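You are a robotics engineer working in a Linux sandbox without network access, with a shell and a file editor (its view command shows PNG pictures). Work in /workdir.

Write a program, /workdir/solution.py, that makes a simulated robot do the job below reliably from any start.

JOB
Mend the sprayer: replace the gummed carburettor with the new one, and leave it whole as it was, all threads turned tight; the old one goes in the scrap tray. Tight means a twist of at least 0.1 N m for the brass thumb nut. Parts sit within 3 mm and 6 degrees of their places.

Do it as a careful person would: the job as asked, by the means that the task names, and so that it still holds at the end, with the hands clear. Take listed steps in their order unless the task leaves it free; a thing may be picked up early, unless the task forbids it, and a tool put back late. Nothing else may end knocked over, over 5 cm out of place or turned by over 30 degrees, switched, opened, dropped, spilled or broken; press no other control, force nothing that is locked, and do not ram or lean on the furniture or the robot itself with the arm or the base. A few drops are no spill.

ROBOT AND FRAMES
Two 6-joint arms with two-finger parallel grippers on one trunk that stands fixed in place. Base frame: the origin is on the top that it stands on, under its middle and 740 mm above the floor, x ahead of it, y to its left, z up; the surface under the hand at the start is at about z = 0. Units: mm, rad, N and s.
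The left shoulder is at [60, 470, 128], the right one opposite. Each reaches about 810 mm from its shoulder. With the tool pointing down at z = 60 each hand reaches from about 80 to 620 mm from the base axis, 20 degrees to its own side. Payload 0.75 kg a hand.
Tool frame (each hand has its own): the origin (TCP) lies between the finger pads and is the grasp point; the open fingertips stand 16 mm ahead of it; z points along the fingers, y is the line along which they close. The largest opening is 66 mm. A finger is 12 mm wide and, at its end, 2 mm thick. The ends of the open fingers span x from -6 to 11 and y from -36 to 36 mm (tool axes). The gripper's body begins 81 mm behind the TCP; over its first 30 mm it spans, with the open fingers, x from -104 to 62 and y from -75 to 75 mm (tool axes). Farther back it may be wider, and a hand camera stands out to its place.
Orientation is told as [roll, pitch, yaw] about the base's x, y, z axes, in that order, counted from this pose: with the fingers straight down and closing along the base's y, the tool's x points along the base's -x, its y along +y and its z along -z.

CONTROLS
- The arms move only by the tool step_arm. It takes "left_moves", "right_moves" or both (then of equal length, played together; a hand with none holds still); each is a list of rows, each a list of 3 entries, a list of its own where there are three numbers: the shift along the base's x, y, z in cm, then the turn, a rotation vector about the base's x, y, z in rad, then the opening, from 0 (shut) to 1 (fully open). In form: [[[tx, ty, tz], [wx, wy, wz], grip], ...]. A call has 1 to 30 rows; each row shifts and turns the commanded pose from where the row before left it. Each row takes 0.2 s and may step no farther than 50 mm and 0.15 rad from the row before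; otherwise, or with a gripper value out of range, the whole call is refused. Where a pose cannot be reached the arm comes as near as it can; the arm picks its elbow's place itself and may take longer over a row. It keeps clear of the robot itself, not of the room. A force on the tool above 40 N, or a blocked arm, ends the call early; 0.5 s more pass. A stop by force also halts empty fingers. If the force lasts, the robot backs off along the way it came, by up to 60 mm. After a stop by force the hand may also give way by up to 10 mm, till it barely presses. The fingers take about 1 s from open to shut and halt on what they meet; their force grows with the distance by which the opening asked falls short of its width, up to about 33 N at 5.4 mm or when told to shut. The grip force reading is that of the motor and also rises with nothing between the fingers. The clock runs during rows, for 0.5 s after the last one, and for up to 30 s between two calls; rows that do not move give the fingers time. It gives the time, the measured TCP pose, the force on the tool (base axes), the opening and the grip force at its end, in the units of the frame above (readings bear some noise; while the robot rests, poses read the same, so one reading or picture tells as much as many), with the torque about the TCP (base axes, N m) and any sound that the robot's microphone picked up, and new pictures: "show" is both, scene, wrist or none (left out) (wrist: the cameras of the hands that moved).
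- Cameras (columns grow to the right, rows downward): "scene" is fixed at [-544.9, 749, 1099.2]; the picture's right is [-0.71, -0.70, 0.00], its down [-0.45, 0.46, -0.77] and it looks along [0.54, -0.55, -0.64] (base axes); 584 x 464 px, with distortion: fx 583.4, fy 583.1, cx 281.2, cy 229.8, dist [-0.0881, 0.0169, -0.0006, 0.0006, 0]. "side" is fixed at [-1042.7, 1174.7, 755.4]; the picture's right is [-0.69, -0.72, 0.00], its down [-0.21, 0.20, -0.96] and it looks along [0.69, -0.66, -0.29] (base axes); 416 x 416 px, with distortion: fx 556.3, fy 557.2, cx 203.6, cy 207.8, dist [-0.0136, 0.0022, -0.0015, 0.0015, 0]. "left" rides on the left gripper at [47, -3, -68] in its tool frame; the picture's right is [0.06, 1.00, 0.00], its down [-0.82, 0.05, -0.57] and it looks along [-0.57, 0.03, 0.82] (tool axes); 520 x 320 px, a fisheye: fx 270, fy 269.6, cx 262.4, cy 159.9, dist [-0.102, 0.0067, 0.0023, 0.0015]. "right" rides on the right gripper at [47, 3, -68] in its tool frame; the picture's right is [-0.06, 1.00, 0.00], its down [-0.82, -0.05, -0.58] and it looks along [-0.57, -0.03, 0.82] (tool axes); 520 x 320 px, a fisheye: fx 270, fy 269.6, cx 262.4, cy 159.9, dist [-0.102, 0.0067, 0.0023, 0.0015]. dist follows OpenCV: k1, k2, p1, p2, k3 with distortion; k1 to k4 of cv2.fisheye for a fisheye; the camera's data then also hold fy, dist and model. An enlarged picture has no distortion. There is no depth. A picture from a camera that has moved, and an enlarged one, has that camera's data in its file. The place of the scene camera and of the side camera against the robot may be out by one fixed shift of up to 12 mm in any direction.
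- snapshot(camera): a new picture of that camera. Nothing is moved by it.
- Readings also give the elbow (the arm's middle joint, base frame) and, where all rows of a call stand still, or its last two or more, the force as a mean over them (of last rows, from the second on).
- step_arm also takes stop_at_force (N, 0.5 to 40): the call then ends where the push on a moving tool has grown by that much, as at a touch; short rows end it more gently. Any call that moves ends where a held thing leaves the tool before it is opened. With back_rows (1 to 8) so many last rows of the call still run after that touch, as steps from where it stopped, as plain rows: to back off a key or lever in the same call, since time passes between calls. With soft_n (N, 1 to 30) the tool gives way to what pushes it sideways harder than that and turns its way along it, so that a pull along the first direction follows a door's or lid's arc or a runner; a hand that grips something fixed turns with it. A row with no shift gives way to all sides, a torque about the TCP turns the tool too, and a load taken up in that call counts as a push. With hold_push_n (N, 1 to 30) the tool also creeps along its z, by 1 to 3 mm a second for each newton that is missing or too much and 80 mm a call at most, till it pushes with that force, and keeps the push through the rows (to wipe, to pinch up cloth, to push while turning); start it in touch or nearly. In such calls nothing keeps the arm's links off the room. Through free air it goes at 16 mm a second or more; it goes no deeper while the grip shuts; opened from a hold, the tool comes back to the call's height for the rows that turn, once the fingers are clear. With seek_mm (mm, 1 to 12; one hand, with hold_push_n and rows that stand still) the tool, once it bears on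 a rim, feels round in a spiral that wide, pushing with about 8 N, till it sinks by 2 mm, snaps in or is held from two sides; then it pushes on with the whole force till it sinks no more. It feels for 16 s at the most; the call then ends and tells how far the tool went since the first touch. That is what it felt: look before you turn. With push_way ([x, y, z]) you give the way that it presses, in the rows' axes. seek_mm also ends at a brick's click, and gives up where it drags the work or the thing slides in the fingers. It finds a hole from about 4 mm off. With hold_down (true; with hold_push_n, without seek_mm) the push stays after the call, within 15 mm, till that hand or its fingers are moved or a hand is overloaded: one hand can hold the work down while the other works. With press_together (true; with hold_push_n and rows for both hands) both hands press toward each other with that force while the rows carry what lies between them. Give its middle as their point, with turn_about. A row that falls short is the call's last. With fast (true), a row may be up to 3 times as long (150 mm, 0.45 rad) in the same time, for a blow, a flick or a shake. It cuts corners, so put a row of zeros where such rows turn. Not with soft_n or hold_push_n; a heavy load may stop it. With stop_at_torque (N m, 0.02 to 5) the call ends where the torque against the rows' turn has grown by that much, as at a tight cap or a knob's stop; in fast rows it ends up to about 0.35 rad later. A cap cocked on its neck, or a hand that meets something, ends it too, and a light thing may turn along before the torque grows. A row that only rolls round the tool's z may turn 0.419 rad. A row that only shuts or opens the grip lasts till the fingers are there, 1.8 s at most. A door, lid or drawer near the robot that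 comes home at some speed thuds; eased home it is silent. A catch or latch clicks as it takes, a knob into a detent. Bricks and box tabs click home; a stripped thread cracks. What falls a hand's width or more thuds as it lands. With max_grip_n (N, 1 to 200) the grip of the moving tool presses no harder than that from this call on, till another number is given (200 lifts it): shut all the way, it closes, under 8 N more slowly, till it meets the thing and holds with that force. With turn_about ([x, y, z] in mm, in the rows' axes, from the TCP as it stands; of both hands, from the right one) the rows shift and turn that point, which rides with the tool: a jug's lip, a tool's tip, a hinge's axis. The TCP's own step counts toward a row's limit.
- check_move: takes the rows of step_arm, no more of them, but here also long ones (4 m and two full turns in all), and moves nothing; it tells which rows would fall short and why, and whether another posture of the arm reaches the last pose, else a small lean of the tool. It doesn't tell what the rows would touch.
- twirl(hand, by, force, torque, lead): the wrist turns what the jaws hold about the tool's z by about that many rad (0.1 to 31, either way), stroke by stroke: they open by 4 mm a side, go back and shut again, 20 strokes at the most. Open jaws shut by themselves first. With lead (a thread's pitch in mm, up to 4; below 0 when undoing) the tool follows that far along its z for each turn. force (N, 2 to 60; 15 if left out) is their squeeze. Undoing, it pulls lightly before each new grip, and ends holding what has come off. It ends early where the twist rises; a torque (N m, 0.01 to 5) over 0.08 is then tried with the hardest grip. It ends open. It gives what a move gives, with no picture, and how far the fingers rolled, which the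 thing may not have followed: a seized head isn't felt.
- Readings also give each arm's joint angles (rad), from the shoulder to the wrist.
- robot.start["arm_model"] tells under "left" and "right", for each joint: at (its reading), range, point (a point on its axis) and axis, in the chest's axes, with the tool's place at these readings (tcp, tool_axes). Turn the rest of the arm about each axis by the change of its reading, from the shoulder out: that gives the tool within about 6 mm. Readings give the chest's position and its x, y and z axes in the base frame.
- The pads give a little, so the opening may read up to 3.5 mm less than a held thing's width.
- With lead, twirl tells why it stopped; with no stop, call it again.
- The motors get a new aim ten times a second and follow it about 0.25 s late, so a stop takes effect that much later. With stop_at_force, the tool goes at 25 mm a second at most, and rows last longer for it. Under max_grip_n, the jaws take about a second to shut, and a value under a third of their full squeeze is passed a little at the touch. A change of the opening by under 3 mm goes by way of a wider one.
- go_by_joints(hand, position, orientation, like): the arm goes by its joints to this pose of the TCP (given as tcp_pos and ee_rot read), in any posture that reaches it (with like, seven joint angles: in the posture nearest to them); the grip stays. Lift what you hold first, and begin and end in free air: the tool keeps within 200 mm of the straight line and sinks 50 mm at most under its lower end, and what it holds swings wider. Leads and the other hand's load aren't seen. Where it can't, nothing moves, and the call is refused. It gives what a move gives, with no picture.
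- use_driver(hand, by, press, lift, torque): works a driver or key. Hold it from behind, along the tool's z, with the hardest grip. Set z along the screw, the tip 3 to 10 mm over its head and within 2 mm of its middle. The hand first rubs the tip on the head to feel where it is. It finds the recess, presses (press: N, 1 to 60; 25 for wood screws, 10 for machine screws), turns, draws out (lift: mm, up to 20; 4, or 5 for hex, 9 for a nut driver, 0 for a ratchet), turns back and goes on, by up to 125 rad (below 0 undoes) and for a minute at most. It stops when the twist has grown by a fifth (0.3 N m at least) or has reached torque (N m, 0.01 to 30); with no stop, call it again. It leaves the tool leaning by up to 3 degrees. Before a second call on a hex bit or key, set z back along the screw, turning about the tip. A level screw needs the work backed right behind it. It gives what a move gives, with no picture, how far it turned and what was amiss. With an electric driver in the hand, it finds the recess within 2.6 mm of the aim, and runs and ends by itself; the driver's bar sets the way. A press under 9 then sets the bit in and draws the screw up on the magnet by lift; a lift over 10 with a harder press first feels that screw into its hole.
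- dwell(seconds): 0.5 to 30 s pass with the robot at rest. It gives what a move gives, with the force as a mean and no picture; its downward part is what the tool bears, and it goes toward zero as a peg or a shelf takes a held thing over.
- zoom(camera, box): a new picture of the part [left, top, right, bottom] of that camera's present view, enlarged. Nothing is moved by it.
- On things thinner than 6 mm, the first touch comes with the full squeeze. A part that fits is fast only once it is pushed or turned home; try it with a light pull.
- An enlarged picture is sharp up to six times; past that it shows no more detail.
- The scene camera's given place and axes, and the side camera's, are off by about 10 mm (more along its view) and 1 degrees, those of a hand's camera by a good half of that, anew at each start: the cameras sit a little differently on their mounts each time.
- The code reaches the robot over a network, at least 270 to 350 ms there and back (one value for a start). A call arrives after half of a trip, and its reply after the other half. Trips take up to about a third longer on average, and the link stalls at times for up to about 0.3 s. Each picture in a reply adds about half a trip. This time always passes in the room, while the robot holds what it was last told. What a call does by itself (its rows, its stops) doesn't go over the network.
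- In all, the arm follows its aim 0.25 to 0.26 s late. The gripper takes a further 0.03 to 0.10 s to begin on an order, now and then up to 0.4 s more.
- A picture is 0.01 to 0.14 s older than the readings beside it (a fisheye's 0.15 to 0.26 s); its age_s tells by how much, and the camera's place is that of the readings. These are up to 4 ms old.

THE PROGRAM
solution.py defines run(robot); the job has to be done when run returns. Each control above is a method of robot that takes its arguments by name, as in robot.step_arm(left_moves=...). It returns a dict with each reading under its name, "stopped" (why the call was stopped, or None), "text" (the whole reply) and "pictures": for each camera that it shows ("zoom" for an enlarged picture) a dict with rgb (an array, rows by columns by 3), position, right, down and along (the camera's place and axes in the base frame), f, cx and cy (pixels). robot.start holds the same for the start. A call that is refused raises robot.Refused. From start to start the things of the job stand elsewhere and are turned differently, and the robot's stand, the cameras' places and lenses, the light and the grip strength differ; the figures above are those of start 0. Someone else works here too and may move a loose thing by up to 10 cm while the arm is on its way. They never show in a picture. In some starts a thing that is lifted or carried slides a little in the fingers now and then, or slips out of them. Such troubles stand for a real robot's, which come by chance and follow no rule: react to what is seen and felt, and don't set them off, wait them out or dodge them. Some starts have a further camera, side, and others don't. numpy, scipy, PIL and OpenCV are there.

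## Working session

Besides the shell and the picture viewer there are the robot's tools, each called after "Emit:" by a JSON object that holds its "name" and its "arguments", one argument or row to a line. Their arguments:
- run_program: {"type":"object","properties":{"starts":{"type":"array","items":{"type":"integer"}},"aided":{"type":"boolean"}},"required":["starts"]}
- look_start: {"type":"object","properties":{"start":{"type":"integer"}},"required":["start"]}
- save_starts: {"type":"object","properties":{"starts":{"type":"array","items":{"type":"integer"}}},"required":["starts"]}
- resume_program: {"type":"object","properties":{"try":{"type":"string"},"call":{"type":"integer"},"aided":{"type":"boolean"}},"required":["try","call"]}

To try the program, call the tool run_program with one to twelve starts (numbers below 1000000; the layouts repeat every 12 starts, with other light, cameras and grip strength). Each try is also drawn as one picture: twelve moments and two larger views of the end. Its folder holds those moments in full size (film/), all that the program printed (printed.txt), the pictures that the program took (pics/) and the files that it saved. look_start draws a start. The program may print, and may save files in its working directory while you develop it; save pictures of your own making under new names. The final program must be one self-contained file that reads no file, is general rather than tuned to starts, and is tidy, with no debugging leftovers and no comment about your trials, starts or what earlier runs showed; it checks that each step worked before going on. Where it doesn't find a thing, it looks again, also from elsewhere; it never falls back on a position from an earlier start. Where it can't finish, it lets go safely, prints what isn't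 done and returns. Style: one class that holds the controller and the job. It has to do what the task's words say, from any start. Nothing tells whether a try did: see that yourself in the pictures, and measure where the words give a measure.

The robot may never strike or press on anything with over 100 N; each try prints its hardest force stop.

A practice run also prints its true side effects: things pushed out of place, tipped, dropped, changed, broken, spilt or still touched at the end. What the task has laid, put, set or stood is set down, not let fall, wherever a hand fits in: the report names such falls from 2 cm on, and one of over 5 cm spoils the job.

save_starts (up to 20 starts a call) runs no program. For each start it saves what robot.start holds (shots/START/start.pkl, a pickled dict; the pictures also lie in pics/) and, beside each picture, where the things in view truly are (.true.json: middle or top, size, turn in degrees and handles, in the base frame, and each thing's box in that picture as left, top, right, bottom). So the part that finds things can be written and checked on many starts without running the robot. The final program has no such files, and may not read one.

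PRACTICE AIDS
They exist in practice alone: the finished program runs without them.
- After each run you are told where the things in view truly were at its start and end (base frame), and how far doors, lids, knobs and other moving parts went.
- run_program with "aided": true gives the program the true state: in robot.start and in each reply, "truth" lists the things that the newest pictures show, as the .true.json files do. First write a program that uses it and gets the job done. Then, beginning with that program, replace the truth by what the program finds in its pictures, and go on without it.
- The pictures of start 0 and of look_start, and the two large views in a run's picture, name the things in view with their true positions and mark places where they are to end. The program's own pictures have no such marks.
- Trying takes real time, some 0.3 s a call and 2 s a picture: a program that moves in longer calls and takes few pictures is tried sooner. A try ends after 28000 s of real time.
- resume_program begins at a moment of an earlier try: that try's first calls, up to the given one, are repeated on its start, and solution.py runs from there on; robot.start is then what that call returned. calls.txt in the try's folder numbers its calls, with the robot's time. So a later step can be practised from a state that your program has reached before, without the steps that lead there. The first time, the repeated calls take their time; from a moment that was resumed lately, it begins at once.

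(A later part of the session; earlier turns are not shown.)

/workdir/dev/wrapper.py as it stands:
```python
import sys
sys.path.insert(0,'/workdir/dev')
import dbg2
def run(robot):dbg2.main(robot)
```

Emit:
{"name": "run_program", "arguments": {
  "starts": [700,701,702,703,704,705,706,707,708,709,710,711]
}}

```text
start 700: the program ran to its end; ended at 812 s after 384 calls; force stops 0; side effects: none; picture: runs/061_start700/film.png
truly, at the start (base frame, mm): new carburettor middle [208.0, -155.0, 16.0], turned -162.0 degrees; cream filter housing middle [145.0, -40.0, 178.0], turned -90.0 degrees; black filter cover middle [145.0, -40.0, 194.0], turned -90.0 degrees; brass thumb nut middle [145.0, -18.0, 211.0], turned -90.0 degrees; brass thumb nut middle [145.0, -62.0, 211.0], turned -90.0 degrees; gummed carburettor middle [141.0, -40.0, 157.0], turned -90.0 degrees; scrap tray top [39.0, -201.0, 4.0], turned -112.0 degrees; scrap tray middle [39.0, -201.0, 12.0], turned -112.0 degrees
truly, at the end (base frame, mm): new carburettor middle [140.0, -41.0, 157.0], turned -90.0 degrees; cream filter housing middle [145.0, -40.0, 178.0], turned -90.0 degrees; black filter cover middle [146.0, -40.0, 194.0], turned -90.0 degrees; brass thumb nut middle [145.0, -18.0, 211.0], turned 101.0 degrees; brass thumb nut middle [145.0, -62.0, 211.0], turned -10.0 degrees; gummed carburettor middle [29.0, -200.0, 19.0], turned -80.0 degrees; scrap tray top [39.0, -201.0, 4.0], turned -112.0 degrees; carburettor leaflet middle [402.0, 81.0, 133.0], turned -85.0 degrees
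The sprayer is mended.

start 701: the program ran to its end; ended at 858 s after 405 calls; force stops 0; side effects: none; picture: runs/061_start701/film.png
truly, at the start (base frame, mm): new carburettor middle [-3.0, -147.0, 15.0], turned -36.0 degrees; cream filter housing middle [145.0, -40.0, 178.0], turned -90.0 degrees; black filter cover middle [145.0, -40.0, 194.0], turned -90.0 degrees; brass thumb nut middle [145.0, -18.0, 211.0], turned -90.0 degrees; brass thumb nut middle [145.0, -62.0, 211.0], turned -90.0 degrees; gummed carburettor middle [140.0, -40.0, 157.0], turned -90.0 degrees; scrap tray top [142.0, -291.0, 4.0], turned -101.0 degrees; scrap tray middle [142.0, -291.0, 12.0], turned -101.0 degrees
truly, at the end (base frame, mm): new carburettor middle [140.0, -40.0, 157.0], turned -90.0 degrees; cream filter housing middle [144.0, -41.0, 178.0], turned -90.0 degrees; black filter cover middle [144.0, -41.0, 194.0], turned -90.0 degrees; brass thumb nut middle [145.0, -18.0, 211.0], turned -10.0 degrees; brass thumb nut middle [145.0, -62.0, 211.0], turned -11.0 degrees; gummed carburettor middle [140.0, -278.0, 19.0], turned -105.0 degrees; scrap tray top [142.0, -291.0, 4.0], turned -101.0 degrees; scrap tray middle [142.0, -291.0, 12.0], turned -101.0 degrees
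The sprayer is mended.

start 702: the program ran to its end; ended at 871 s after 411 calls; force stops 0; side effects: none; picture: runs/061_start702/film.png
truly, at the start (base frame, mm): new carburettor middle [302.0, -26.0, 15.0], turned -3.0 degrees; cream filter housing middle [155.0, 40.0, 178.0], turned 90.0 degrees; black filter cover middle [155.0, 40.0, 194.0], turned 90.0 degrees; brass thumb nut middle [155.0, 18.0, 211.0], turned 90.0 degrees; brass thumb nut middle [155.0, 62.0, 211.0], turned 90.0 degrees; gummed carburettor middle [159.0, 40.0, 157.0], turned 90.0 degrees; scrap tray top [230.0, 286.0, 4.0], turned 75.0 degrees; scrap tray middle [230.0, 286.0, 12.0], turned 75.0 degrees
truly, at the end (base frame, mm): new carburettor middle [159.0, 41.0, 157.0], turned 89.0 degrees; cream filter housing middle [154.0, 40.0, 178.0], turned 91.0 degrees; yellow filter foam middle [156.0, 41.0, 186.0], turned 91.0 degrees; black filter cover middle [155.0, 41.0, 194.0], turned 92.0 degrees; brass thumb nut middle [155.0, 18.0, 211.0], turned -9.0 degrees; brass thumb nut middle [155.0, 62.0, 211.0], turned 161.0 degrees; gummed carburettor middle [233.0, 285.0, 19.0], turned 105.0 degrees; scrap tray top [230.0, 286.0, 4.0], turned 75.0 degrees; scrap tray middle [230.0, 286.0, 12.0], turned 75.0 degrees
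The sprayer is mended.

start 703: the program ran to its end; ended at 915 s after 428 calls; force stops 0; side effects: none; picture: runs/061_start703/film.png
truly, at the start (base frame, mm): new carburettor middle [160.0, -203.0, 15.0], turned 27.0 degrees; cream filter housing middle [145.0, -40.0, 178.0], turned -90.0 degrees; yellow filter foam middle [145.0, -40.0, 186.0], turned -90.0 degrees; black filter cover middle [145.0, -40.0, 194.0], turned -90.0 degrees; brass thumb nut middle [145.0, -18.0, 211.0], turned -90.0 degrees; brass thumb nut middle [145.0, -62.0, 211.0], turned -90.0 degrees; gummed carburettor middle [140.0, -40.0, 157.0], turned -90.0 degrees; scrap tray top [28.0, -171.0, 4.0], turned 6.0 degrees
truly, at the end (base frame, mm): new carburettor middle [140.0, -41.0, 157.0], turned -91.0 degrees; cream filter housing middle [145.0, -41.0, 178.0], turned -89.0 degrees; yellow filter foam middle [144.0, -41.0, 186.0], turned -90.0 degrees; black filter cover middle [146.0, -41.0, 194.0], turned -89.0 degrees; brass thumb nut middle [145.0, -18.0, 211.0], turned 116.0 degrees; brass thumb nut middle [145.0, -62.0, 211.0], turned 130.0 degrees; gummed carburettor middle [28.0, -169.0, 19.0], turned -143.0 degrees; scrap tray top [28.0, -171.0, 4.0], turned 6.0 degrees
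The sprayer is mended.

start 704: the program ran to its end; ended at 901 s after 435 calls; force stops 0; side effects: none; picture: runs/061_start704/film.png
truly, at the start (base frame, mm): new carburettor middle [224.0, -113.0, 15.0], turned -107.0 degrees; cream filter housing middle [145.0, 60.0, 178.0], turned -90.0 degrees; yellow filter foam middle [145.0, 60.0, 186.0], turned -90.0 degrees; black filter cover middle [145.0, 60.0, 194.0], turned -90.0 degrees; brass thumb nut middle [145.0, 82.0, 211.0], turned -90.0 degrees; brass thumb nut middle [145.0, 38.0, 211.0], turned -90.0 degrees; gummed carburettor middle [141.0, 60.0, 157.0], turned -90.0 degrees; scrap tray top [16.0, -196.0, 4.0], turned 179.0 degrees
truly, at the end (base frame, mm): new carburettor middle [140.0, 61.0, 157.0], turned -90.0 degrees; cream filter housing middle [144.0, 61.0, 178.0], turned -90.0 degrees; yellow filter foam middle [144.0, 61.0, 186.0], turned -90.0 degrees; black filter cover middle [144.0, 61.0, 194.0], turned -90.0 degrees; brass thumb nut middle [145.0, 82.0, 211.0], turned 54.0 degrees; brass thumb nut middle [145.0, 38.0, 211.0], turned 13.0 degrees; gummed carburettor middle [13.0, -199.0, 19.0], turned -149.0 degrees; scrap tray top [16.0, -196.0, 4.0], turned 179.0 degrees; carburettor leaflet middle [410.0, -68.0, 133.0], turned -81.0 degrees
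The sprayer is mended.

start 705: the program ran to its end; ended at 844 s after 404 calls; force stops 0; side effects: none; picture: runs/061_start705/film.png
truly, at the start (base frame, mm): new carburettor middle [277.0, 192.0, 15.0], turned -44.0 degrees; cream filter housing middle [155.0, 40.0, 178.0], turned 90.0 degrees; black filter cover middle [155.0, 40.0, 194.0], turned 90.0 degrees; brass thumb nut middle [155.0, 18.0, 211.0], turned 90.0 degrees; brass thumb nut middle [155.0, 62.0, 211.0], turned 90.0 degrees; gummed carburettor middle [159.0, 40.0, 157.0], turned 90.0 degrees; scrap tray top [235.0, 390.0, 4.0], turned 90.0 degrees; scrap tray middle [235.0, 390.0, 12.0], turned 90.0 degrees
truly, at the end (base frame, mm): new carburettor middle [159.0, 41.0, 157.0], turned 91.0 degrees; cream filter housing middle [154.0, 41.0, 178.0], turned 91.0 degrees; yellow filter foam middle [156.0, 40.0, 186.0], turned 91.0 degrees; black filter cover middle [155.0, 41.0, 194.0], turned 92.0 degrees; brass thumb nut middle [155.0, 18.0, 211.0], turned 125.0 degrees; brass thumb nut middle [155.0, 62.0, 211.0], turned -58.0 degrees; gummed carburettor middle [240.0, 379.0, 19.0], turned 121.0 degrees; scrap tray top [235.0, 390.0, 4.0], turned 90.0 degrees; scrap tray middle [235.0, 390.0, 12.0], turned 90.0 degrees
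Trying to refit the filter housing: the arm cannot follow
The sprayer is mended.

start 706: the program ran to its end; ended at 907 s after 438 calls; force stops 0; side effects: none; picture: runs/061_start706/film.png
truly, at the start (base frame, mm): new carburettor middle [38.0, 120.0, 15.0], turned -140.0 degrees; cream filter housing middle [145.0, 60.0, 178.0], turned -90.0 degrees; yellow filter foam middle [145.0, 60.0, 186.0], turned -90.0 degrees; black filter cover middle [145.0, 60.0, 194.0], turned -90.0 degrees; brass thumb nut middle [145.0, 82.0, 211.0], turned -90.0 degrees; brass thumb nut middle [145.0, 38.0, 211.0], turned -90.0 degrees; gummed carburettor middle [141.0, 60.0, 157.0], turned -90.0 degrees; scrap tray top [44.0, -165.0, 4.0], turned 147.0 degrees; carburettor leaflet middle [351.0, 72.0, 133.0], turned -89.0 degrees
truly, at the end (base frame, mm): new carburettor middle [140.0, 61.0, 157.0], turned -90.0 degrees; cream filter housing middle [144.0, 61.0, 178.0], turned -90.0 degrees; yellow filter foam middle [145.0, 61.0, 186.0], turned -90.0 degrees; black filter cover middle [145.0, 59.0, 194.0], turned -91.0 degrees; brass thumb nut middle [145.0, 82.0, 211.0], turned -156.0 degrees; brass thumb nut middle [145.0, 38.0, 211.0], turned 5.0 degrees; gummed carburettor middle [45.0, -165.0, 19.0], turned 121.0 degrees; scrap tray top [44.0, -165.0, 4.0], turned 147.0 degrees; carburettor leaflet middle [351.0, 72.0, 133.0], turned -89.0 degrees
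The sprayer is mended.

start 707: the program ran to its end; ended at 830 s after 385 calls; force stops 0; side effects: none; picture: runs/061_start707/film.png
truly, at the start (base frame, mm): new carburettor middle [222.0, -207.0, 15.0], turned -18.0 degrees; cream filter housing middle [145.0, -40.0, 178.0], turned -90.0 degrees; yellow filter foam middle [145.0, -40.0, 186.0], turned -90.0 degrees; black filter cover middle [145.0, -40.0, 194.0], turned -90.0 degrees; brass thumb nut middle [145.0, -18.0, 211.0], turned -90.0 degrees; brass thumb nut middle [145.0, -62.0, 211.0], turned -90.0 degrees; gummed carburettor middle [140.0, -40.0, 157.0], turned -90.0 degrees; scrap tray top [19.0, -224.0, 4.0], turned -179.0 degrees
truly, at the end (base frame, mm): new carburettor middle [140.0, -41.0, 157.0], turned -90.0 degrees; cream filter housing middle [145.0, -41.0, 178.0], turned -90.0 degrees; yellow filter foam middle [145.0, -41.0, 186.0], turned -90.0 degrees; black filter cover middle [145.0, -41.0, 194.0], turned -90.0 degrees; brass thumb nut middle [145.0, -18.0, 211.0], turned -105.0 degrees; brass thumb nut middle [145.0, -62.0, 211.0], turned -11.0 degrees; gummed carburettor middle [16.0, -230.0, 19.0], turned -30.0 degrees; scrap tray top [19.0, -224.0, 4.0], turned -179.0 degrees; carburettor leaflet middle [439.0, 86.0, 133.0], turned -109.0 degrees
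The sprayer is mended.

start 708: the program ran to its end; ended at 940 s after 449 calls; force stops 0; side effects: none; picture: runs/061_start708/film.png
truly, at the start (base frame, mm): new carburettor middle [179.0, -92.0, 15.0], turned -15.0 degrees; cream filter housing middle [145.0, 60.0, 178.0], turned -90.0 degrees; black filter cover middle [145.0, 60.0, 194.0], turned -90.0 degrees; brass thumb nut middle [145.0, 82.0, 211.0], turned -90.0 degrees; brass thumb nut middle [145.0, 38.0, 211.0], turned -90.0 degrees; gummed carburettor middle [141.0, 60.0, 157.0], turned -90.0 degrees; scrap tray top [37.0, -207.0, 4.0], turned 125.0 degrees
truly, at the end (base frame, mm): new carburettor middle [141.0, 61.0, 157.0], turned -92.0 degrees; cream filter housing middle [144.0, 60.0, 178.0], turned -90.0 degrees; yellow filter foam middle [145.0, 60.0, 186.0], turned -90.0 degrees; black filter cover middle [144.0, 61.0, 194.0], turned -91.0 degrees; brass thumb nut middle [145.0, 82.0, 211.0], turned -133.0 degrees; brass thumb nut middle [145.0, 38.0, 211.0], turned 8.0 degrees; gummed carburettor middle [28.0, -197.0, 19.0], turned 151.0 degrees; scrap tray top [37.0, -207.0, 4.0], turned 124.0 degrees; carburettor leaflet middle [435.0, 63.0, 133.0], turned -80.0 degrees
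The sprayer is mended.

start 709: the program ran to its end; ended at 920 s after 432 calls; force stops 0; side effects: none; picture: runs/061_start709/film.png
truly, at the start (base frame, mm): new carburettor middle [126.0, -248.0, 15.0], turned -90.0 degrees; cream filter housing middle [145.0, 60.0, 178.0], turned -90.0 degrees; black filter cover middle [145.0, 60.0, 194.0], turned -90.0 degrees; brass thumb nut middle [145.0, 82.0, 211.0], turned -90.0 degrees; brass thumb nut middle [145.0, 38.0, 211.0], turned -90.0 degrees; gummed carburettor middle [141.0, 60.0, 157.0], turned -90.0 degrees; scrap tray top [181.0, -116.0, 4.0], turned 171.0 degrees; carburettor leaflet middle [408.0, -5.0, 133.0], turned -80.0 degrees; scrap tray middle [181.0, -116.0, 12.0], turned 171.0 degrees
truly, at the end (base frame, mm): new carburettor middle [141.0, 61.0, 157.0], turned -90.0 degrees; cream filter housing middle [144.0, 61.0, 178.0], turned -90.0 degrees; yellow filter foam middle [144.0, 61.0, 186.0], turned -90.0 degrees; black filter cover middle [144.0, 61.0, 194.0], turned -90.0 degrees; brass thumb nut middle [145.0, 82.0, 211.0], turned -144.0 degrees; brass thumb nut middle [145.0, 38.0, 211.0], turned -22.0 degrees; gummed carburettor middle [182.0, -114.0, 19.0], turned -159.0 degrees; scrap tray top [181.0, -116.0, 4.0], turned 171.0 degrees
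The sprayer is mended.

start 710: the program ran to its end; ended at 922 s after 429 calls; force stops 0; side effects: none; picture: runs/061_start710/film.png
truly, at the start (base frame, mm): new carburettor middle [205.0, -102.0, 15.0], turned -6.0 degrees; cream filter housing middle [145.0, 60.0, 178.0], turned -90.0 degrees; yellow filter foam middle [145.0, 60.0, 186.0], turned -90.0 degrees; black filter cover middle [145.0, 60.0, 194.0], turned -90.0 degrees; brass thumb nut middle [145.0, 82.0, 211.0], turned -90.0 degrees; brass thumb nut middle [145.0, 38.0, 211.0], turned -90.0 degrees; gummed carburettor middle [141.0, 60.0, 157.0], turned -90.0 degrees; scrap tray top [13.0, -211.0, 4.0], turned 110.0 degrees
truly, at the end (base frame, mm): new carburettor middle [140.0, 60.0, 157.0], turned -90.0 degrees; cream filter housing middle [145.0, 60.0, 178.0], turned -88.0 degrees; yellow filter foam middle [145.0, 61.0, 186.0], turned -88.0 degrees; black filter cover middle [145.0, 59.0, 194.0], turned -88.0 degrees; brass thumb nut middle [145.0, 82.0, 211.0], turned 67.0 degrees; brass thumb nut middle [145.0, 38.0, 211.0], turned -60.0 degrees; gummed carburettor middle [5.0, -203.0, 19.0], turned -133.0 degrees; scrap tray top [13.0, -211.0, 4.0], turned 110.0 degrees
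The sprayer is mended.

start 711: the program ran to its end; ended at 890 s after 426 calls; force stops 0; side effects: none; picture: runs/061_start711/film.png
truly, at the start (base frame, mm): new carburettor middle [257.0, 176.0, 15.0], turned -119.0 degrees; cream filter housing middle [155.0, 40.0, 178.0], turned 90.0 degrees; black filter cover middle [155.0, 40.0, 194.0], turned 90.0 degrees; brass thumb nut middle [155.0, 18.0, 211.0], turned 90.0 degrees; brass thumb nut middle [155.0, 62.0, 211.0], turned 90.0 degrees; gummed carburettor middle [159.0, 40.0, 157.0], turned 90.0 degrees; scrap tray top [235.0, 390.0, 4.0], turned 90.0 degrees; scrap tray middle [235.0, 390.0, 12.0], turned 90.0 degrees
truly, at the end (base frame, mm): new carburettor middle [160.0, 41.0, 157.0], turned 88.0 degrees; cream filter housing middle [154.0, 41.0, 178.0], turned 90.0 degrees; yellow filter foam middle [154.0, 39.0, 186.0], turned 90.0 degrees; black filter cover middle [154.0, 41.0, 194.0], turned 90.0 degrees; brass thumb nut middle [155.0, 18.0, 211.0], turned 7.0 degrees; brass thumb nut middle [155.0, 62.0, 211.0], turned 128.0 degrees; gummed carburettor middle [233.0, 377.0, 19.0], turned 118.0 degrees; scrap tray top [235.0, 390.0, 4.0], turned 90.0 degrees; scrap tray middle [235.0, 390.0, 12.0], turned 90.0 degrees
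The sprayer is mended.
```

```bash
cd /workdir; python3 - <<'E'
import cv2,glob,numpy as np
ims=[]
for d in sorted(glob.glob('runs/061_*')):
    im=cv2.imread(sorted(glob.glob(d+'/film/*.png'))[-1]);im=cv2.resize(im,(440,350));cv2.putText(im,d[-3:],(5,22),0,.7,(0,255,255),2);ims.append(im)
cv2.imwrite('/tmp/ends.png',np.vstack([np.hstack(ims[i:i+4]) for i in (0,4,8)]))
E
cp dev/wrapper.py solution.py
```

```text
(no output)
```

View /tmp/ends.png

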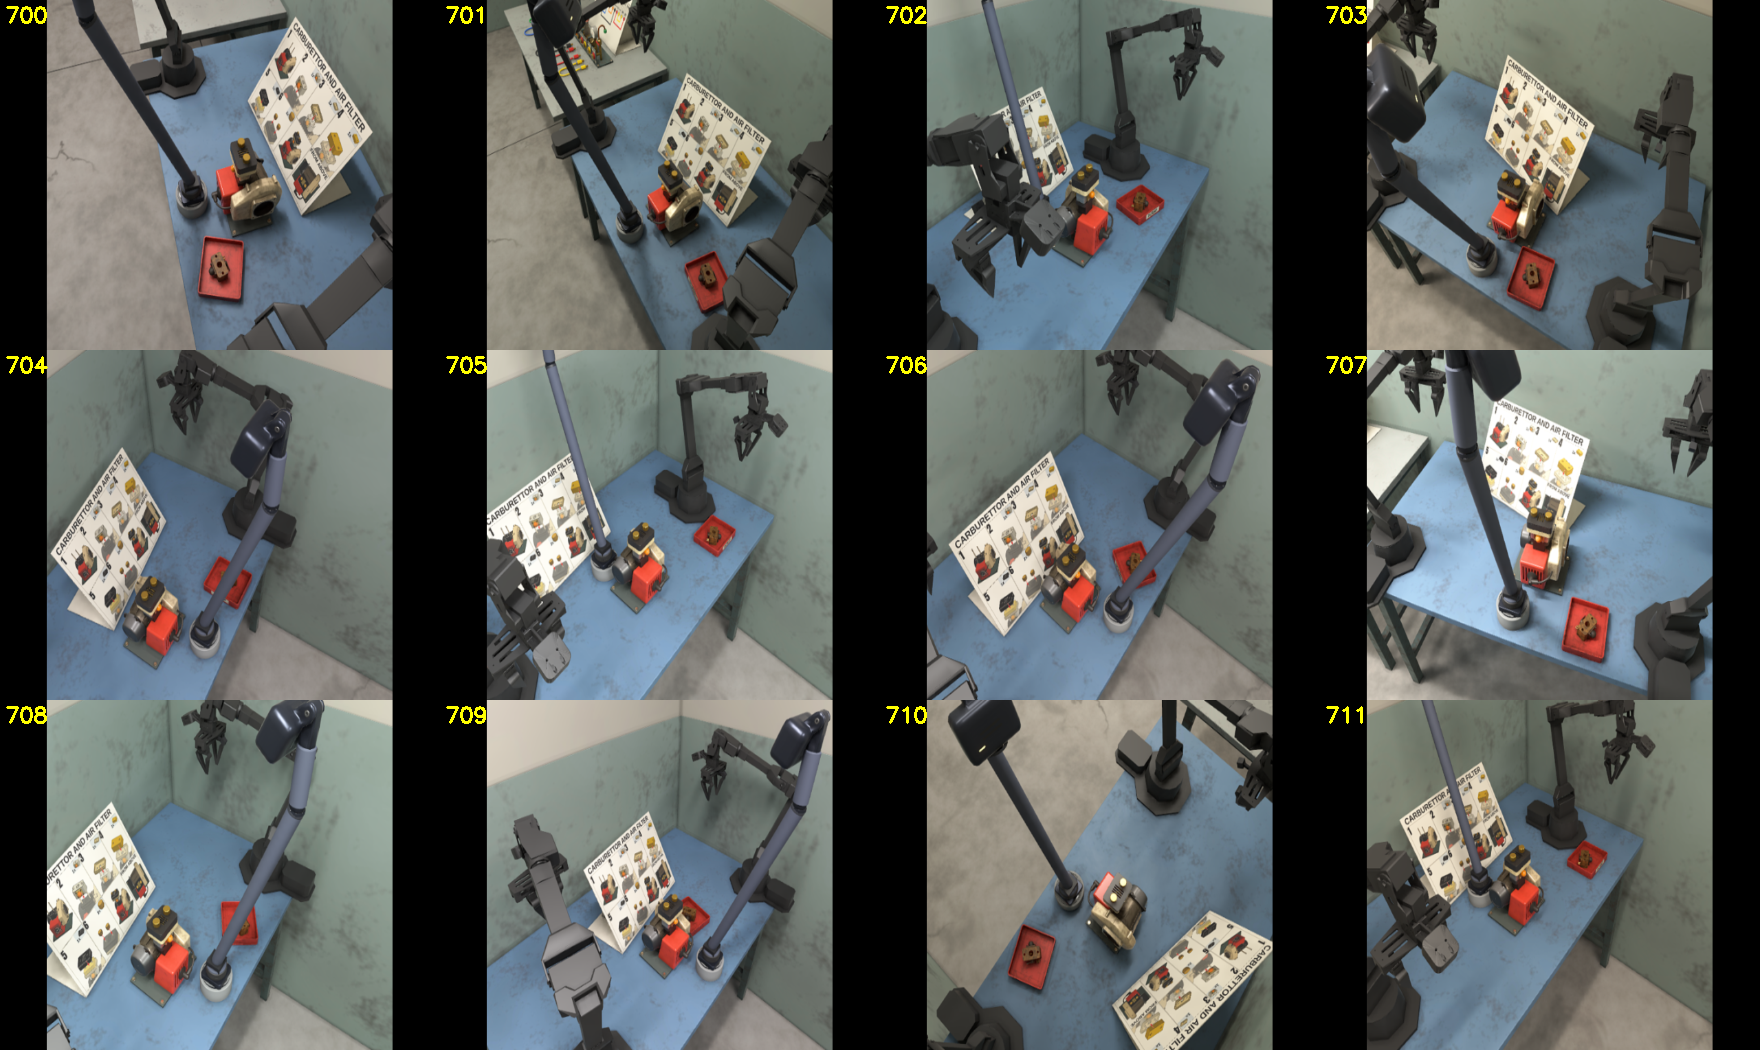

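Emit:
{"name": "run_program", "arguments": {
  "starts": [360,312016],
  "aided": true
}}

```text
start 360: the program ran to its end; ended at 936 s after 446 calls; force stops 0; side effects: none; picture: runs/062_start360/film.png
truly, at the start (base frame, mm): new carburettor middle [179.0, -92.0, 15.0], turned -15.0 degrees; cream filter housing middle [145.0, 60.0, 178.0], turned -90.0 degrees; black filter cover middle [145.0, 60.0, 194.0], turned -90.0 degrees; brass thumb nut middle [145.0, 82.0, 211.0], turned -90.0 degrees; brass thumb nut middle [145.0, 38.0, 211.0], turned -90.0 degrees; gummed carburettor middle [141.0, 60.0, 157.0], turned -90.0 degrees; scrap tray top [37.0, -207.0, 4.0], turned 124.0 degrees; carburettor leaflet middle [435.0, 63.0, 133.0], turned -80.0 degrees; scrap tray middle [37.0, -207.0, 12.0], turned 124.0 degrees
truly, at the end (base frame, mm): new carburettor middle [140.0, 61.0, 157.0], turned -91.0 degrees; cream filter housing middle [145.0, 60.0, 178.0], turned -89.0 degrees; yellow filter foam middle [145.0, 61.0, 186.0], turned -88.0 degrees; black filter cover middle [145.0, 59.0, 194.0], turned -88.0 degrees; brass thumb nut middle [145.0, 82.0, 211.0], turned 74.0 degrees; brass thumb nut middle [145.0, 38.0, 211.0], turned -19.0 degrees; gummed carburettor middle [33.0, -196.0, 19.0], turned 122.0 degrees; scrap tray top [37.0, -207.0, 4.0], turned 124.0 degrees; carburettor leaflet middle [435.0, 63.0, 133.0], turned -80.0 degrees
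The sprayer is mended.

start 312016: the program ran to its end; ended at 907 s after 423 calls; force stops 0; side effects: none; picture: runs/062_start312016/film.png
truly, at the start (base frame, mm): new carburettor middle [208.0, -155.0, 16.0], turned -162.0 degrees; cream filter housing middle [145.0, -40.0, 178.0], turned -90.0 degrees; black filter cover middle [145.0, -40.0, 194.0], turned -90.0 degrees; brass thumb nut middle [145.0, -18.0, 211.0], turned -90.0 degrees; brass thumb nut middle [145.0, -62.0, 211.0], turned -90.0 degrees; gummed carburettor middle [140.0, -40.0, 157.0], turned -90.0 degrees; scrap tray top [39.0, -201.0, 4.0], turned -112.0 degrees
truly, at the end (base frame, mm): new carburettor middle [140.0, -41.0, 157.0], turned -90.0 degrees; cream filter housing middle [146.0, -41.0, 178.0], turned -90.0 degrees; black filter cover middle [146.0, -39.0, 194.0], turned -90.0 degrees; brass thumb nut middle [145.0, -18.0, 211.0], turned 117.0 degrees; brass thumb nut middle [145.0, -62.0, 211.0], turned -48.0 degrees; gummed carburettor middle [30.0, -200.0, 19.0], turned -80.0 degrees; scrap tray top [39.0, -201.0, 4.0], turned -112.0 degrees; carburettor leaflet middle [402.0, 81.0, 133.0], turned -85.0 degrees
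Trying to tighten the first nut: stopped in row 14 (right hand): the held thing left the tool; the commanded pose is now the measured one
The sprayer is mended.
```

```bash
cd /workdir; cp prog.py solution.py; cmp solution.py runs/061_start700/solution.py && echo "same as run 061"; for r in runs/062_*; do echo $r; grep -E " (step|tighten) n=" $r/trace.txt | awk '{for(i=1;i<=NF;i++) if($i=="Mz") printf "%s ", ($4=="tighten" ? "|\n" : $(i+1))}'; done; grep -E "^==|RECOVER|TRUTH" runs/062_start312016/trace.txt | cut -c1-330 | tail -8
```

```text
same as run 061
runs/062_start312016
0.02 -0.02 0.02 -0.05 0.04 0.22 0.25 0.29 |
 0.02 -0.05 0.05 0.01 -0.01 0.11 0.09 0.01 0.11 0.19 0.27 0.37 |
 runs/062_start360
0.03 0.03 0.02 0.0 0.0 0.27 0.22 0.3 |
 0.03 0.0 0.02 -0.01 0.01 0.06 0.12 0.24 0.25 0.26 |
 == refit the filter foam calls 226 t=489 real 523
== refit the filter cover calls 226 t=489 real 523
== tighten the first nut calls 256 t=545 real 586
RECOVER [('gummed carburettor', 'tray'), ('new carburettor', 'engine'), ('filter housing', 'engine'), ('filter foam', 'housing'), ('filter cover', 'engine'), ('thumb nut', 'engine'), ('thumb nut', 'loose'), ('scrap tray', 'loose'), ('leaflet', 'loose')]
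  TRUTH carburettor [140.0, -41.0, 157.0] tilt 0; housing [146.0, -41.0, 178.0] tilt 0; foam [147.0, -39.0, 187.0] tilt 0; cover [146.0, -39.0, 194.0] tilt 0; nut [145.0, -18.0, 212.0] tilt 0; nut [188.0, -280.0, 8.0] tilt 0; carburettor [30.0, -200.0, 19.0] tilt 0; tray [39.0, -201.0, 4.0] tilt None; leaflet [402.0, 81.0, 133.0
== tighten the second nut calls 342 t=731 real 793
== clear the left hand calls 421 t=898 real 972
== clear the right hand calls 422 t=900 real 973
```

Emit:
{"name": "run_program", "arguments": {
  "starts": [36000,108001,180002,252003,324004,396005,468006,540007,612008,684009,756010,900011]
}}

```text
start 36000: the program ran to its end; ended at 924 s after 432 calls; force stops 0; side effects: none; picture: runs/063_start36000/film.png
truly, at the start (base frame, mm): new carburettor middle [179.0, -92.0, 15.0], turned -15.0 degrees; cream filter housing middle [145.0, 60.0, 178.0], turned -90.0 degrees; black filter cover middle [145.0, 60.0, 194.0], turned -90.0 degrees; brass thumb nut middle [145.0, 82.0, 211.0], turned -90.0 degrees; brass thumb nut middle [145.0, 38.0, 211.0], turned -90.0 degrees; gummed carburettor middle [141.0, 60.0, 157.0], turned -90.0 degrees; scrap tray top [37.0, -207.0, 4.0], turned 125.0 degrees
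truly, at the end (base frame, mm): new carburettor middle [141.0, 61.0, 157.0], turned -92.0 degrees; cream filter housing middle [144.0, 61.0, 178.0], turned -90.0 degrees; yellow filter foam middle [145.0, 61.0, 186.0], turned -90.0 degrees; black filter cover middle [144.0, 61.0, 194.0], turned -90.0 degrees; brass thumb nut middle [145.0, 82.0, 211.0], turned 81.0 degrees; brass thumb nut middle [145.0, 38.0, 211.0], turned 6.0 degrees; gummed carburettor middle [31.0, -197.0, 19.0], turned 152.0 degrees; scrap tray top [37.0, -207.0, 4.0], turned 124.0 degrees; carburettor leaflet middle [435.0, 63.0, 133.0], turned -80.0 degrees
The sprayer is mended.

start 108001: the program ran to its end; ended at 1008 s after 467 calls; force stops 0; side effects: none; picture: runs/063_start108001/film.png
truly, at the start (base frame, mm): new carburettor middle [126.0, -248.0, 15.0], turned -90.0 degrees; cream filter housing middle [145.0, 60.0, 178.0], turned -90.0 degrees; black filter cover middle [145.0, 60.0, 194.0], turned -90.0 degrees; brass thumb nut middle [145.0, 82.0, 211.0], turned -90.0 degrees; brass thumb nut middle [145.0, 38.0, 211.0], turned -90.0 degrees; gummed carburettor middle [141.0, 60.0, 157.0], turned -90.0 degrees; scrap tray top [181.0, -116.0, 4.0], turned 171.0 degrees; carburettor leaflet middle [408.0, -5.0, 133.0], turned -80.0 degrees; scrap tray middle [181.0, -116.0, 12.0], turned 171.0 degrees
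truly, at the end (base frame, mm): new carburettor middle [140.0, 61.0, 157.0], turned -90.0 degrees; cream filter housing middle [144.0, 61.0, 178.0], turned -90.0 degrees; yellow filter foam middle [144.0, 61.0, 186.0], turned -90.0 degrees; black filter cover middle [145.0, 61.0, 194.0], turned -90.0 degrees; brass thumb nut middle [145.0, 82.0, 211.0], turned -136.0 degrees; brass thumb nut middle [145.0, 38.0, 211.0], turned 9.0 degrees; gummed carburettor middle [185.0, -123.0, 19.0], turned -38.0 degrees; scrap tray top [181.0, -116.0, 4.0], turned 171.0 degrees
The sprayer is mended.

start 180002: the program ran to its end; ended at 941 s after 445 calls; force stops 0; side effects: none; picture: runs/063_start180002/film.png
truly, at the start (base frame, mm): new carburettor middle [205.0, -102.0, 15.0], turned -6.0 degrees; cream filter housing middle [145.0, 60.0, 178.0], turned -90.0 degrees; black filter cover middle [145.0, 60.0, 194.0], turned -90.0 degrees; brass thumb nut middle [145.0, 82.0, 211.0], turned -90.0 degrees; brass thumb nut middle [145.0, 38.0, 211.0], turned -90.0 degrees; gummed carburettor middle [141.0, 60.0, 157.0], turned -90.0 degrees; scrap tray top [13.0, -211.0, 4.0], turned 110.0 degrees
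truly, at the end (base frame, mm): new carburettor middle [140.0, 61.0, 157.0], turned -90.0 degrees; cream filter housing middle [145.0, 60.0, 178.0], turned -88.0 degrees; yellow filter foam middle [146.0, 61.0, 186.0], turned -88.0 degrees; black filter cover middle [145.0, 60.0, 194.0], turned -88.0 degrees; brass thumb nut middle [145.0, 82.0, 211.0], turned -30.0 degrees; brass thumb nut middle [145.0, 38.0, 211.0], turned 7.0 degrees; gummed carburettor middle [3.0, -204.0, 19.0], turned -104.0 degrees; scrap tray top [13.0, -211.0, 4.0], turned 110.0 degrees
The sprayer is mended.

start 252003: the program ran to its end; ended at 984 s after 496 calls; force stops 0; side effects: none; picture: runs/063_start252003/film.png
truly, at the start (base frame, mm): new carburettor middle [257.0, 176.0, 15.0], turned -119.0 degrees; cream filter housing middle [155.0, 40.0, 178.0], turned 90.0 degrees; black filter cover middle [155.0, 40.0, 194.0], turned 90.0 degrees; brass thumb nut middle [155.0, 18.0, 211.0], turned 90.0 degrees; brass thumb nut middle [155.0, 62.0, 211.0], turned 90.0 degrees; gummed carburettor middle [159.0, 40.0, 157.0], turned 90.0 degrees; scrap tray top [235.0, 390.0, 4.0], turned 90.0 degrees; scrap tray middle [235.0, 390.0, 12.0], turned 90.0 degrees
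truly, at the end (base frame, mm): new carburettor middle [159.0, 41.0, 157.0], turned 90.0 degrees; cream filter housing middle [156.0, 40.0, 178.0], turned 90.0 degrees; yellow filter foam middle [156.0, 39.0, 186.0], turned 89.0 degrees; black filter cover middle [155.0, 39.0, 194.0], turned 88.0 degrees; brass thumb nut middle [155.0, 18.0, 211.0], turned -147.0 degrees; brass thumb nut middle [155.0, 62.0, 211.0], turned -171.0 degrees; gummed carburettor middle [232.0, 378.0, 19.0], turned 119.0 degrees; scrap tray top [235.0, 390.0, 4.0], turned 90.0 degrees; scrap tray middle [235.0, 390.0, 12.0], turned 90.0 degrees
Trying to tighten the first nut: the nut does not take the thread
The sprayer is mended.

start 324004: the program ran to its end; ended at 844 s after 392 calls; force stops 0; side effects: none; picture: runs/063_start324004/film.png
truly, at the start (base frame, mm): new carburettor middle [208.0, -155.0, 16.0], turned -162.0 degrees; cream filter housing middle [145.0, -40.0, 178.0], turned -90.0 degrees; black filter cover middle [145.0, -40.0, 194.0], turned -90.0 degrees; brass thumb nut middle [145.0, -18.0, 211.0], turned -90.0 degrees; brass thumb nut middle [145.0, -62.0, 211.0], turned -90.0 degrees; gummed carburettor middle [140.0, -40.0, 157.0], turned -90.0 degrees; scrap tray top [39.0, -201.0, 4.0], turned -112.0 degrees
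truly, at the end (base frame, mm): new carburettor middle [140.0, -41.0, 157.0], turned -90.0 degrees; cream filter housing middle [146.0, -40.0, 178.0], turned -90.0 degrees; black filter cover middle [146.0, -40.0, 194.0], turned -90.0 degrees; brass thumb nut middle [145.0, -18.0, 211.0], turned 63.0 degrees; brass thumb nut middle [145.0, -62.0, 211.0], turned -44.0 degrees; gummed carburettor middle [29.0, -200.0, 19.0], turned -81.0 degrees; scrap tray top [39.0, -201.0, 4.0], turned -112.0 degrees; carburettor leaflet middle [402.0, 81.0, 133.0], turned -85.0 degrees
The sprayer is mended.

start 396005: the program ran to its end; ended at 846 s after 396 calls; force stops 0; side effects: none; picture: runs/063_start396005/film.png
truly, at the start (base frame, mm): new carburettor middle [-3.0, -147.0, 15.0], turned -36.0 degrees; cream filter housing middle [145.0, -40.0, 178.0], turned -90.0 degrees; black filter cover middle [145.0, -40.0, 194.0], turned -90.0 degrees; brass thumb nut middle [145.0, -18.0, 211.0], turned -90.0 degrees; brass thumb nut middle [145.0, -62.0, 211.0], turned -90.0 degrees; gummed carburettor middle [141.0, -40.0, 157.0], turned -90.0 degrees; scrap tray top [142.0, -291.0, 4.0], turned -101.0 degrees; scrap tray middle [142.0, -291.0, 12.0], turned -101.0 degrees
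truly, at the end (base frame, mm): new carburettor middle [140.0, -41.0, 157.0], turned -90.0 degrees; cream filter housing middle [145.0, -41.0, 178.0], turned -88.0 degrees; black filter cover middle [145.0, -41.0, 194.0], turned -88.0 degrees; brass thumb nut middle [145.0, -18.0, 211.0], turned 63.0 degrees; brass thumb nut middle [145.0, -62.0, 211.0], turned -43.0 degrees; gummed carburettor middle [139.0, -279.0, 19.0], turned -97.0 degrees; scrap tray top [142.0, -291.0, 4.0], turned -101.0 degrees; scrap tray middle [142.0, -291.0, 12.0], turned -101.0 degrees
The sprayer is mended.

start 468006: the program ran to its end; ended at 895 s after 427 calls; force stops 1, the hardest at 40 N; side effects: none; picture: runs/063_start468006/film.png
truly, at the start (base frame, mm): new carburettor middle [302.0, -26.0, 15.0], turned -3.0 degrees; cream filter housing middle [155.0, 40.0, 178.0], turned 90.0 degrees; black filter cover middle [155.0, 40.0, 194.0], turned 90.0 degrees; brass thumb nut middle [155.0, 18.0, 211.0], turned 90.0 degrees; brass thumb nut middle [155.0, 62.0, 211.0], turned 90.0 degrees; gummed carburettor middle [159.0, 40.0, 157.0], turned 90.0 degrees; scrap tray top [230.0, 286.0, 4.0], turned 75.0 degrees; scrap tray middle [230.0, 286.0, 12.0], turned 75.0 degrees
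truly, at the end (base frame, mm): new carburettor middle [159.0, 41.0, 157.0], turned 90.0 degrees; cream filter housing middle [154.0, 40.0, 178.0], turned 90.0 degrees; yellow filter foam middle [156.0, 40.0, 186.0], turned 91.0 degrees; black filter cover middle [155.0, 41.0, 194.0], turned 91.0 degrees; brass thumb nut middle [155.0, 18.0, 211.0], turned 158.0 degrees; brass thumb nut middle [155.0, 62.0, 211.0], turned -166.0 degrees; gummed carburettor middle [236.0, 288.0, 19.0], turned 106.0 degrees; scrap tray top [230.0, 286.0, 4.0], turned 75.0 degrees; scrap tray middle [230.0, 286.0, 12.0], turned 75.0 degrees
Trying to put the gummed carburettor in the scrap tray: stopped in row 10 (left hand): the force on the tool passed its limit at 40 N (the readings are from after the stop); the commanded pose is now the measured one
The sprayer is mended.

start 540007: the program ran to its end; ended at 812 s after 366 calls; force stops 0; side effects: none; picture: runs/063_start540007/film.png
truly, at the start (base frame, mm): new carburettor middle [160.0, -203.0, 15.0], turned 27.0 degrees; cream filter housing middle [145.0, -40.0, 178.0], turned -90.0 degrees; black filter cover middle [145.0, -40.0, 194.0], turned -90.0 degrees; brass thumb nut middle [145.0, -18.0, 211.0], turned -90.0 degrees; brass thumb nut middle [145.0, -62.0, 211.0], turned -90.0 degrees; gummed carburettor middle [140.0, -40.0, 157.0], turned -90.0 degrees; scrap tray top [28.0, -171.0, 4.0], turned 6.0 degrees
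truly, at the end (base frame, mm): new carburettor middle [140.0, -41.0, 157.0], turned -90.0 degrees; cream filter housing middle [145.0, -41.0, 178.0], turned -90.0 degrees; black filter cover middle [145.0, -40.0, 194.0], turned -92.0 degrees; brass thumb nut middle [145.0, -18.0, 211.0], turned 153.0 degrees; brass thumb nut middle [145.0, -62.0, 211.0], turned 136.0 degrees; gummed carburettor middle [28.0, -171.0, 19.0], turned -143.0 degrees; scrap tray top [28.0, -171.0, 4.0], turned 6.0 degrees
The sprayer is mended.

start 612008: the program ran to its end; ended at 866 s after 429 calls; force stops 0; side effects: none; picture: runs/063_start612008/film.png
truly, at the start (base frame, mm): new carburettor middle [224.0, -113.0, 15.0], turned -107.0 degrees; cream filter housing middle [145.0, 60.0, 178.0], turned -90.0 degrees; black filter cover middle [145.0, 60.0, 194.0], turned -90.0 degrees; brass thumb nut middle [145.0, 82.0, 211.0], turned -90.0 degrees; brass thumb nut middle [145.0, 38.0, 211.0], turned -90.0 degrees; gummed carburettor middle [141.0, 60.0, 157.0], turned -90.0 degrees; scrap tray top [16.0, -196.0, 4.0], turned 179.0 degrees; carburettor leaflet middle [410.0, -68.0, 133.0], turned -81.0 degrees
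truly, at the end (base frame, mm): new carburettor middle [140.0, 60.0, 157.0], turned -90.0 degrees; cream filter housing middle [145.0, 61.0, 178.0], turned -89.0 degrees; yellow filter foam middle [146.0, 61.0, 186.0], turned -88.0 degrees; black filter cover middle [145.0, 61.0, 194.0], turned -88.0 degrees; brass thumb nut middle [145.0, 82.0, 211.0], turned -142.0 degrees; brass thumb nut middle [145.0, 38.0, 211.0], turned 7.0 degrees; gummed carburettor middle [8.0, -198.0, 19.0], turned -150.0 degrees; scrap tray top [16.0, -196.0, 4.0], turned 179.0 degrees; carburettor leaflet middle [410.0, -68.0, 133.0], turned -81.0 degrees
The sprayer is mended.

start 684009: the program ran to its end; ended at 862 s after 393 calls; force stops 0; side effects: none; picture: runs/063_start684009/film.png
truly, at the start (base frame, mm): new carburettor middle [277.0, 192.0, 15.0], turned -44.0 degrees; cream filter housing middle [155.0, 40.0, 178.0], turned 90.0 degrees; black filter cover middle [155.0, 40.0, 194.0], turned 90.0 degrees; brass thumb nut middle [155.0, 18.0, 211.0], turned 90.0 degrees; brass thumb nut middle [155.0, 62.0, 211.0], turned 90.0 degrees; gummed carburettor middle [159.0, 40.0, 157.0], turned 90.0 degrees; scrap tray top [235.0, 390.0, 4.0], turned 90.0 degrees; scrap tray middle [235.0, 390.0, 12.0], turned 90.0 degrees
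truly, at the end (base frame, mm): new carburettor middle [159.0, 41.0, 157.0], turned 90.0 degrees; cream filter housing middle [154.0, 41.0, 178.0], turned 90.0 degrees; yellow filter foam middle [155.0, 40.0, 186.0], turned 90.0 degrees; black filter cover middle [154.0, 41.0, 194.0], turned 90.0 degrees; brass thumb nut middle [155.0, 18.0, 211.0], turned -60.0 degrees; brass thumb nut middle [155.0, 62.0, 211.0], turned -86.0 degrees; gummed carburettor middle [242.0, 383.0, 19.0], turned 121.0 degrees; scrap tray top [235.0, 390.0, 4.0], turned 90.0 degrees; scrap tray middle [235.0, 390.0, 12.0], turned 90.0 degrees
Trying to refit the filter housing: the arm cannot follow
The sprayer is mended.

start 756010: the program ran to its end; ended at 908 s after 402 calls; force stops 0; side effects: none; picture: runs/063_start756010/film.png
truly, at the start (base frame, mm): new carburettor middle [38.0, 120.0, 15.0], turned -140.0 degrees; cream filter housing middle [145.0, 60.0, 178.0], turned -90.0 degrees; black filter cover middle [145.0, 60.0, 194.0], turned -90.0 degrees; brass thumb nut middle [145.0, 82.0, 211.0], turned -90.0 degrees; brass thumb nut middle [145.0, 38.0, 211.0], turned -90.0 degrees; gummed carburettor middle [141.0, 60.0, 157.0], turned -90.0 degrees; scrap tray top [44.0, -165.0, 4.0], turned 147.0 degrees; carburettor leaflet middle [351.0, 72.0, 133.0], turned -89.0 degrees
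truly, at the end (base frame, mm): new carburettor middle [140.0, 61.0, 157.0], turned -90.0 degrees; cream filter housing middle [145.0, 61.0, 178.0], turned -88.0 degrees; yellow filter foam middle [146.0, 62.0, 186.0], turned -87.0 degrees; black filter cover middle [145.0, 61.0, 194.0], turned -88.0 degrees; brass thumb nut middle [145.0, 82.0, 211.0], turned -118.0 degrees; brass thumb nut middle [145.0, 38.0, 211.0], turned 6.0 degrees; gummed carburettor middle [45.0, -164.0, 19.0], turned 121.0 degrees; scrap tray top [44.0, -165.0, 4.0], turned 147.0 degrees; carburettor leaflet middle [351.0, 72.0, 133.0], turned -89.0 degrees
The sprayer is mended.

start 900011: the program ran to its end; ended at 850 s after 377 calls; force stops 0; side effects: none; picture: runs/063_start900011/film.png
truly, at the start (base frame, mm): new carburettor middle [222.0, -207.0, 15.0], turned -18.0 degrees; cream filter housing middle [145.0, -40.0, 178.0], turned -90.0 degrees; black filter cover middle [145.0, -40.0, 194.0], turned -90.0 degrees; brass thumb nut middle [145.0, -18.0, 211.0], turned -90.0 degrees; brass thumb nut middle [145.0, -62.0, 211.0], turned -90.0 degrees; gummed carburettor middle [140.0, -40.0, 157.0], turned -90.0 degrees; scrap tray top [19.0, -224.0, 4.0], turned -179.0 degrees
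truly, at the end (base frame, mm): new carburettor middle [140.0, -41.0, 157.0], turned -90.0 degrees; cream filter housing middle [145.0, -41.0, 178.0], turned -89.0 degrees; yellow filter foam middle [144.0, -41.0, 186.0], turned -89.0 degrees; black filter cover middle [145.0, -41.0, 194.0], turned -88.0 degrees; brass thumb nut middle [145.0, -18.0, 211.0], turned -125.0 degrees; brass thumb nut middle [145.0, -62.0, 211.0], turned 21.0 degrees; gummed carburettor middle [17.0, -229.0, 19.0], turned -30.0 degrees; scrap tray top [19.0, -224.0, 4.0], turned -179.0 degrees; carburettor leaflet middle [439.0, 86.0, 133.0], turned -109.0 degrees
The sprayer is mended.
```

```bash
cd /workdir; ls runs/063_start468006/pics | grep png | tr '\n' ' '; echo; sed -n 135,190p runs/063_start468006/calls.txt | tr '\n' ';' | sed 's/ s step_arm//g'; echo; grep -B9 -A3 -m1 RECOVER runs/045_start389/trace.txt | cut -c1-190; for r in runs/062_start360 runs/062_start312016; do awk '/== put the gummed/{f=1} /== fit the new/{f=0} f' $r/trace.txt | grep -E "grasp|lift" | head -3 | cut -c1-150; done
```

```text
000_left.png 000_right.png 000_scene.png 000_side.png 004_right.png 008_left.png 011_left.png 013_left.png 015_left.png 018_left.png 020_left.png 022_left.png 026_left.png 071_left.png 074_left.png 085_left.png 126_left.png 129_left.png 139_left.png 149_left.png 151_left.png 160_left.png 172_left.png 175_left.png 184_left.png 196_left.png 197_left.png 199_left.png 209_left.png 211_left.png 213_left.png 220_left.png 224_right.png 226_right.png 234_right.png 237_right.png 246_left.png 248_left.png 259_left.png 261_left.png 272_left.png 275_left.png 278_left.png 280_left.png 289_left.png 291_left.png 298_left.png 301_left.png 303_left.png 305_left.png 314_left.png 317_left.png 327_left.png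 330_left.png 332_left.png 334_left.png 343_left.png 345_left.png 346_left.png 406_left.png 407_left.png 409_left.png 411_left.png 419_left.png 422_left.png 423_left.png 474_left.png 475_left.png 
135 307.9;136 310.4;137 311.6;138 313.3;139 316.3;140 317.3;141 317.6 s snapshot;142 326.1;143 326.4 s snapshot;144 329.2;145 331.0;146 333.4;147 335.6;148 336.8;149 338.6;150 344.5;151 344.8 s snapshot;152 346.6;153 348.6;154 351.2;155 352.4;156 354.1;157 356.8;158 358.4;159 359.9;160 360.9;161 363.9;162 364.1 s snapshot;163 364.6 s snapshot;164 367.6;165 367.9 s snapshot;166 369.5;167 371.3;168 373.1;169 375.9;170 377.1;171 378.8;172 383.0;173 384.0;174 384.3 s snapshot;175 388.9;176 389.2 s snapshot;177 390.4;178 390.7 s snapshot;179 392.7;180 394.5;181 396.9;182 399.3;183 400.5;184 402.1;185 402.4 s snapshot;186 405.5;187 409.5;188 409.8 s snapshot;189 411.6;190 411.9 s snapshot;
150 t=357 r play n=4 [146.9 -36.9 201.7] [-0.7  0.3 -0.1] F [ 3.6 15.7  3.8] Mz 0.04 o 65.9 g 0.1 
151 t=359 r play n=5 [145.7 -40.5 199.8] [-0.3  0.1 -0.2] F [ 4.1 16.   3.6] Mz 0.03 o 65.9 g 0.1 
152 t=361 r play n=5 [145.4 -38.2 201.7] [ 0.4 -0.4 -0.8] F [ 2.5 13.9  3.4] Mz 0.04 o 65.9 g 0.1 
153 t=363 r play n=5 [144.5 -38.7 202.9] [ 0.3 -0.1 -0.2] F [ 1.4 10.   3.8] Mz -0.03 o 65.9 g 0.0 
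154 t=364 r play n=5 [145.2 -39.3 199.3] [ 0.2 -0.1 -0.2] F [ 1.7 11.1  3.9] Mz -0.01 o 65.9 g 0.0 
155 t=367 r play n=9 [145.3 -40.5 175.9] [ 0.3 -0.1 -0.2] F [ 2.  11.3  3.4] Mz 0.01 o 65.9 g 0.1 
156 t=368 r play n=2 [145.4 -40.4 170.6] [ 0.5 -0.1 -0.2] F [1.  8.8 3.4] Mz -0.01 o 65.9 g 0.1 
157 t=370 r play n=1 [145.4 -40.  170.5] [ 0.6 -0.1 -0.2] F [ 2.1 11.3  5.4] Mz 0.01 o 56.1 g 32.6 
158 t=374 r play n=17 [144.6 -38.8 209.6] [-2.5  0.6 -0.4] F [-0.8 -3.9  0.2] Mz 0.01 o 49.0 g 32.9 row 15 (right hand): the force on the tool passed its limit at 4 stops so far: 1, the hard
RECOVER [('gummed carburettor', 'right'), ('new carburettor', 'loose'), ('filter housing with its foam', 'loose'), ('filter cover', 'loose'), ('thumb nut', 'loose'), ('thumb nut', 'loose'), 
159 t=375 l play n=1 [299.6 408.8 329.3] [ 0.  -0.2 -0.9] F [-0.2 -0.1 -0.4] Mz -0.03 o 66.0 g 0.0  stops so far: 1, the hardest at 40 N
160 t=376 r play n=1 [144.8 -38.5 208.9] [-2.3  0.6 -0.3] F [2.7 8.9 4.2] Mz -0.01 o 62.8 g 0.0  stops so far: 1, the hardest at 40 N
161 t=378 r play n=3 [144.8 -38.5 280.6] [-1.9  0.4 -0.2] F [ -3.1 -12.5  -8.1] Mz 0.02 o 62.8 g 0.1  stops so far: 1, the hardest at 40 N
162 t=357 l grasp n=1 [152.4  62.4 170.3] [-1.1 -0.4 -2.3] F [-0.3  1.2  3.5] Mz 0.04 o 56.3 g 32.6 
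163 t=361 l lift n=17 [151.9  63.4 249.7] [-0.4 -0.2 -1.4] F [-3.9 12.  -8. ] Mz -0.04 o 56.3 g 32.7 
164 t=362 l lift.rise n=1 [152.5  63.9 274.8] [-0.6 -0.2 -1.1] F [-2.8 12.3 -8.8] Mz 0.0 o 56.3 g 32.4 
160 t=361 r grasp n=1 [144.7 -42.5 168.8] [ 0.6  0.  -0.6] F [3.  8.9 6.2] Mz 0.03 o 56.3 g 30.9 
161 t=365 r lift n=17 [143.5 -44.4 252.8] [ 0.7 -0.1 -1.1] F [ -3.  -13.3  -8.6] Mz 0.01 o 56.3 g 30.9 
162 t=366 r lift.rise n=1 [143.5 -43.  273.3] [ 0.9 -0.  -1.3] F [ -2.6 -13.6  -9.7] Mz -0.01 o 56.3 g 30.4 
```

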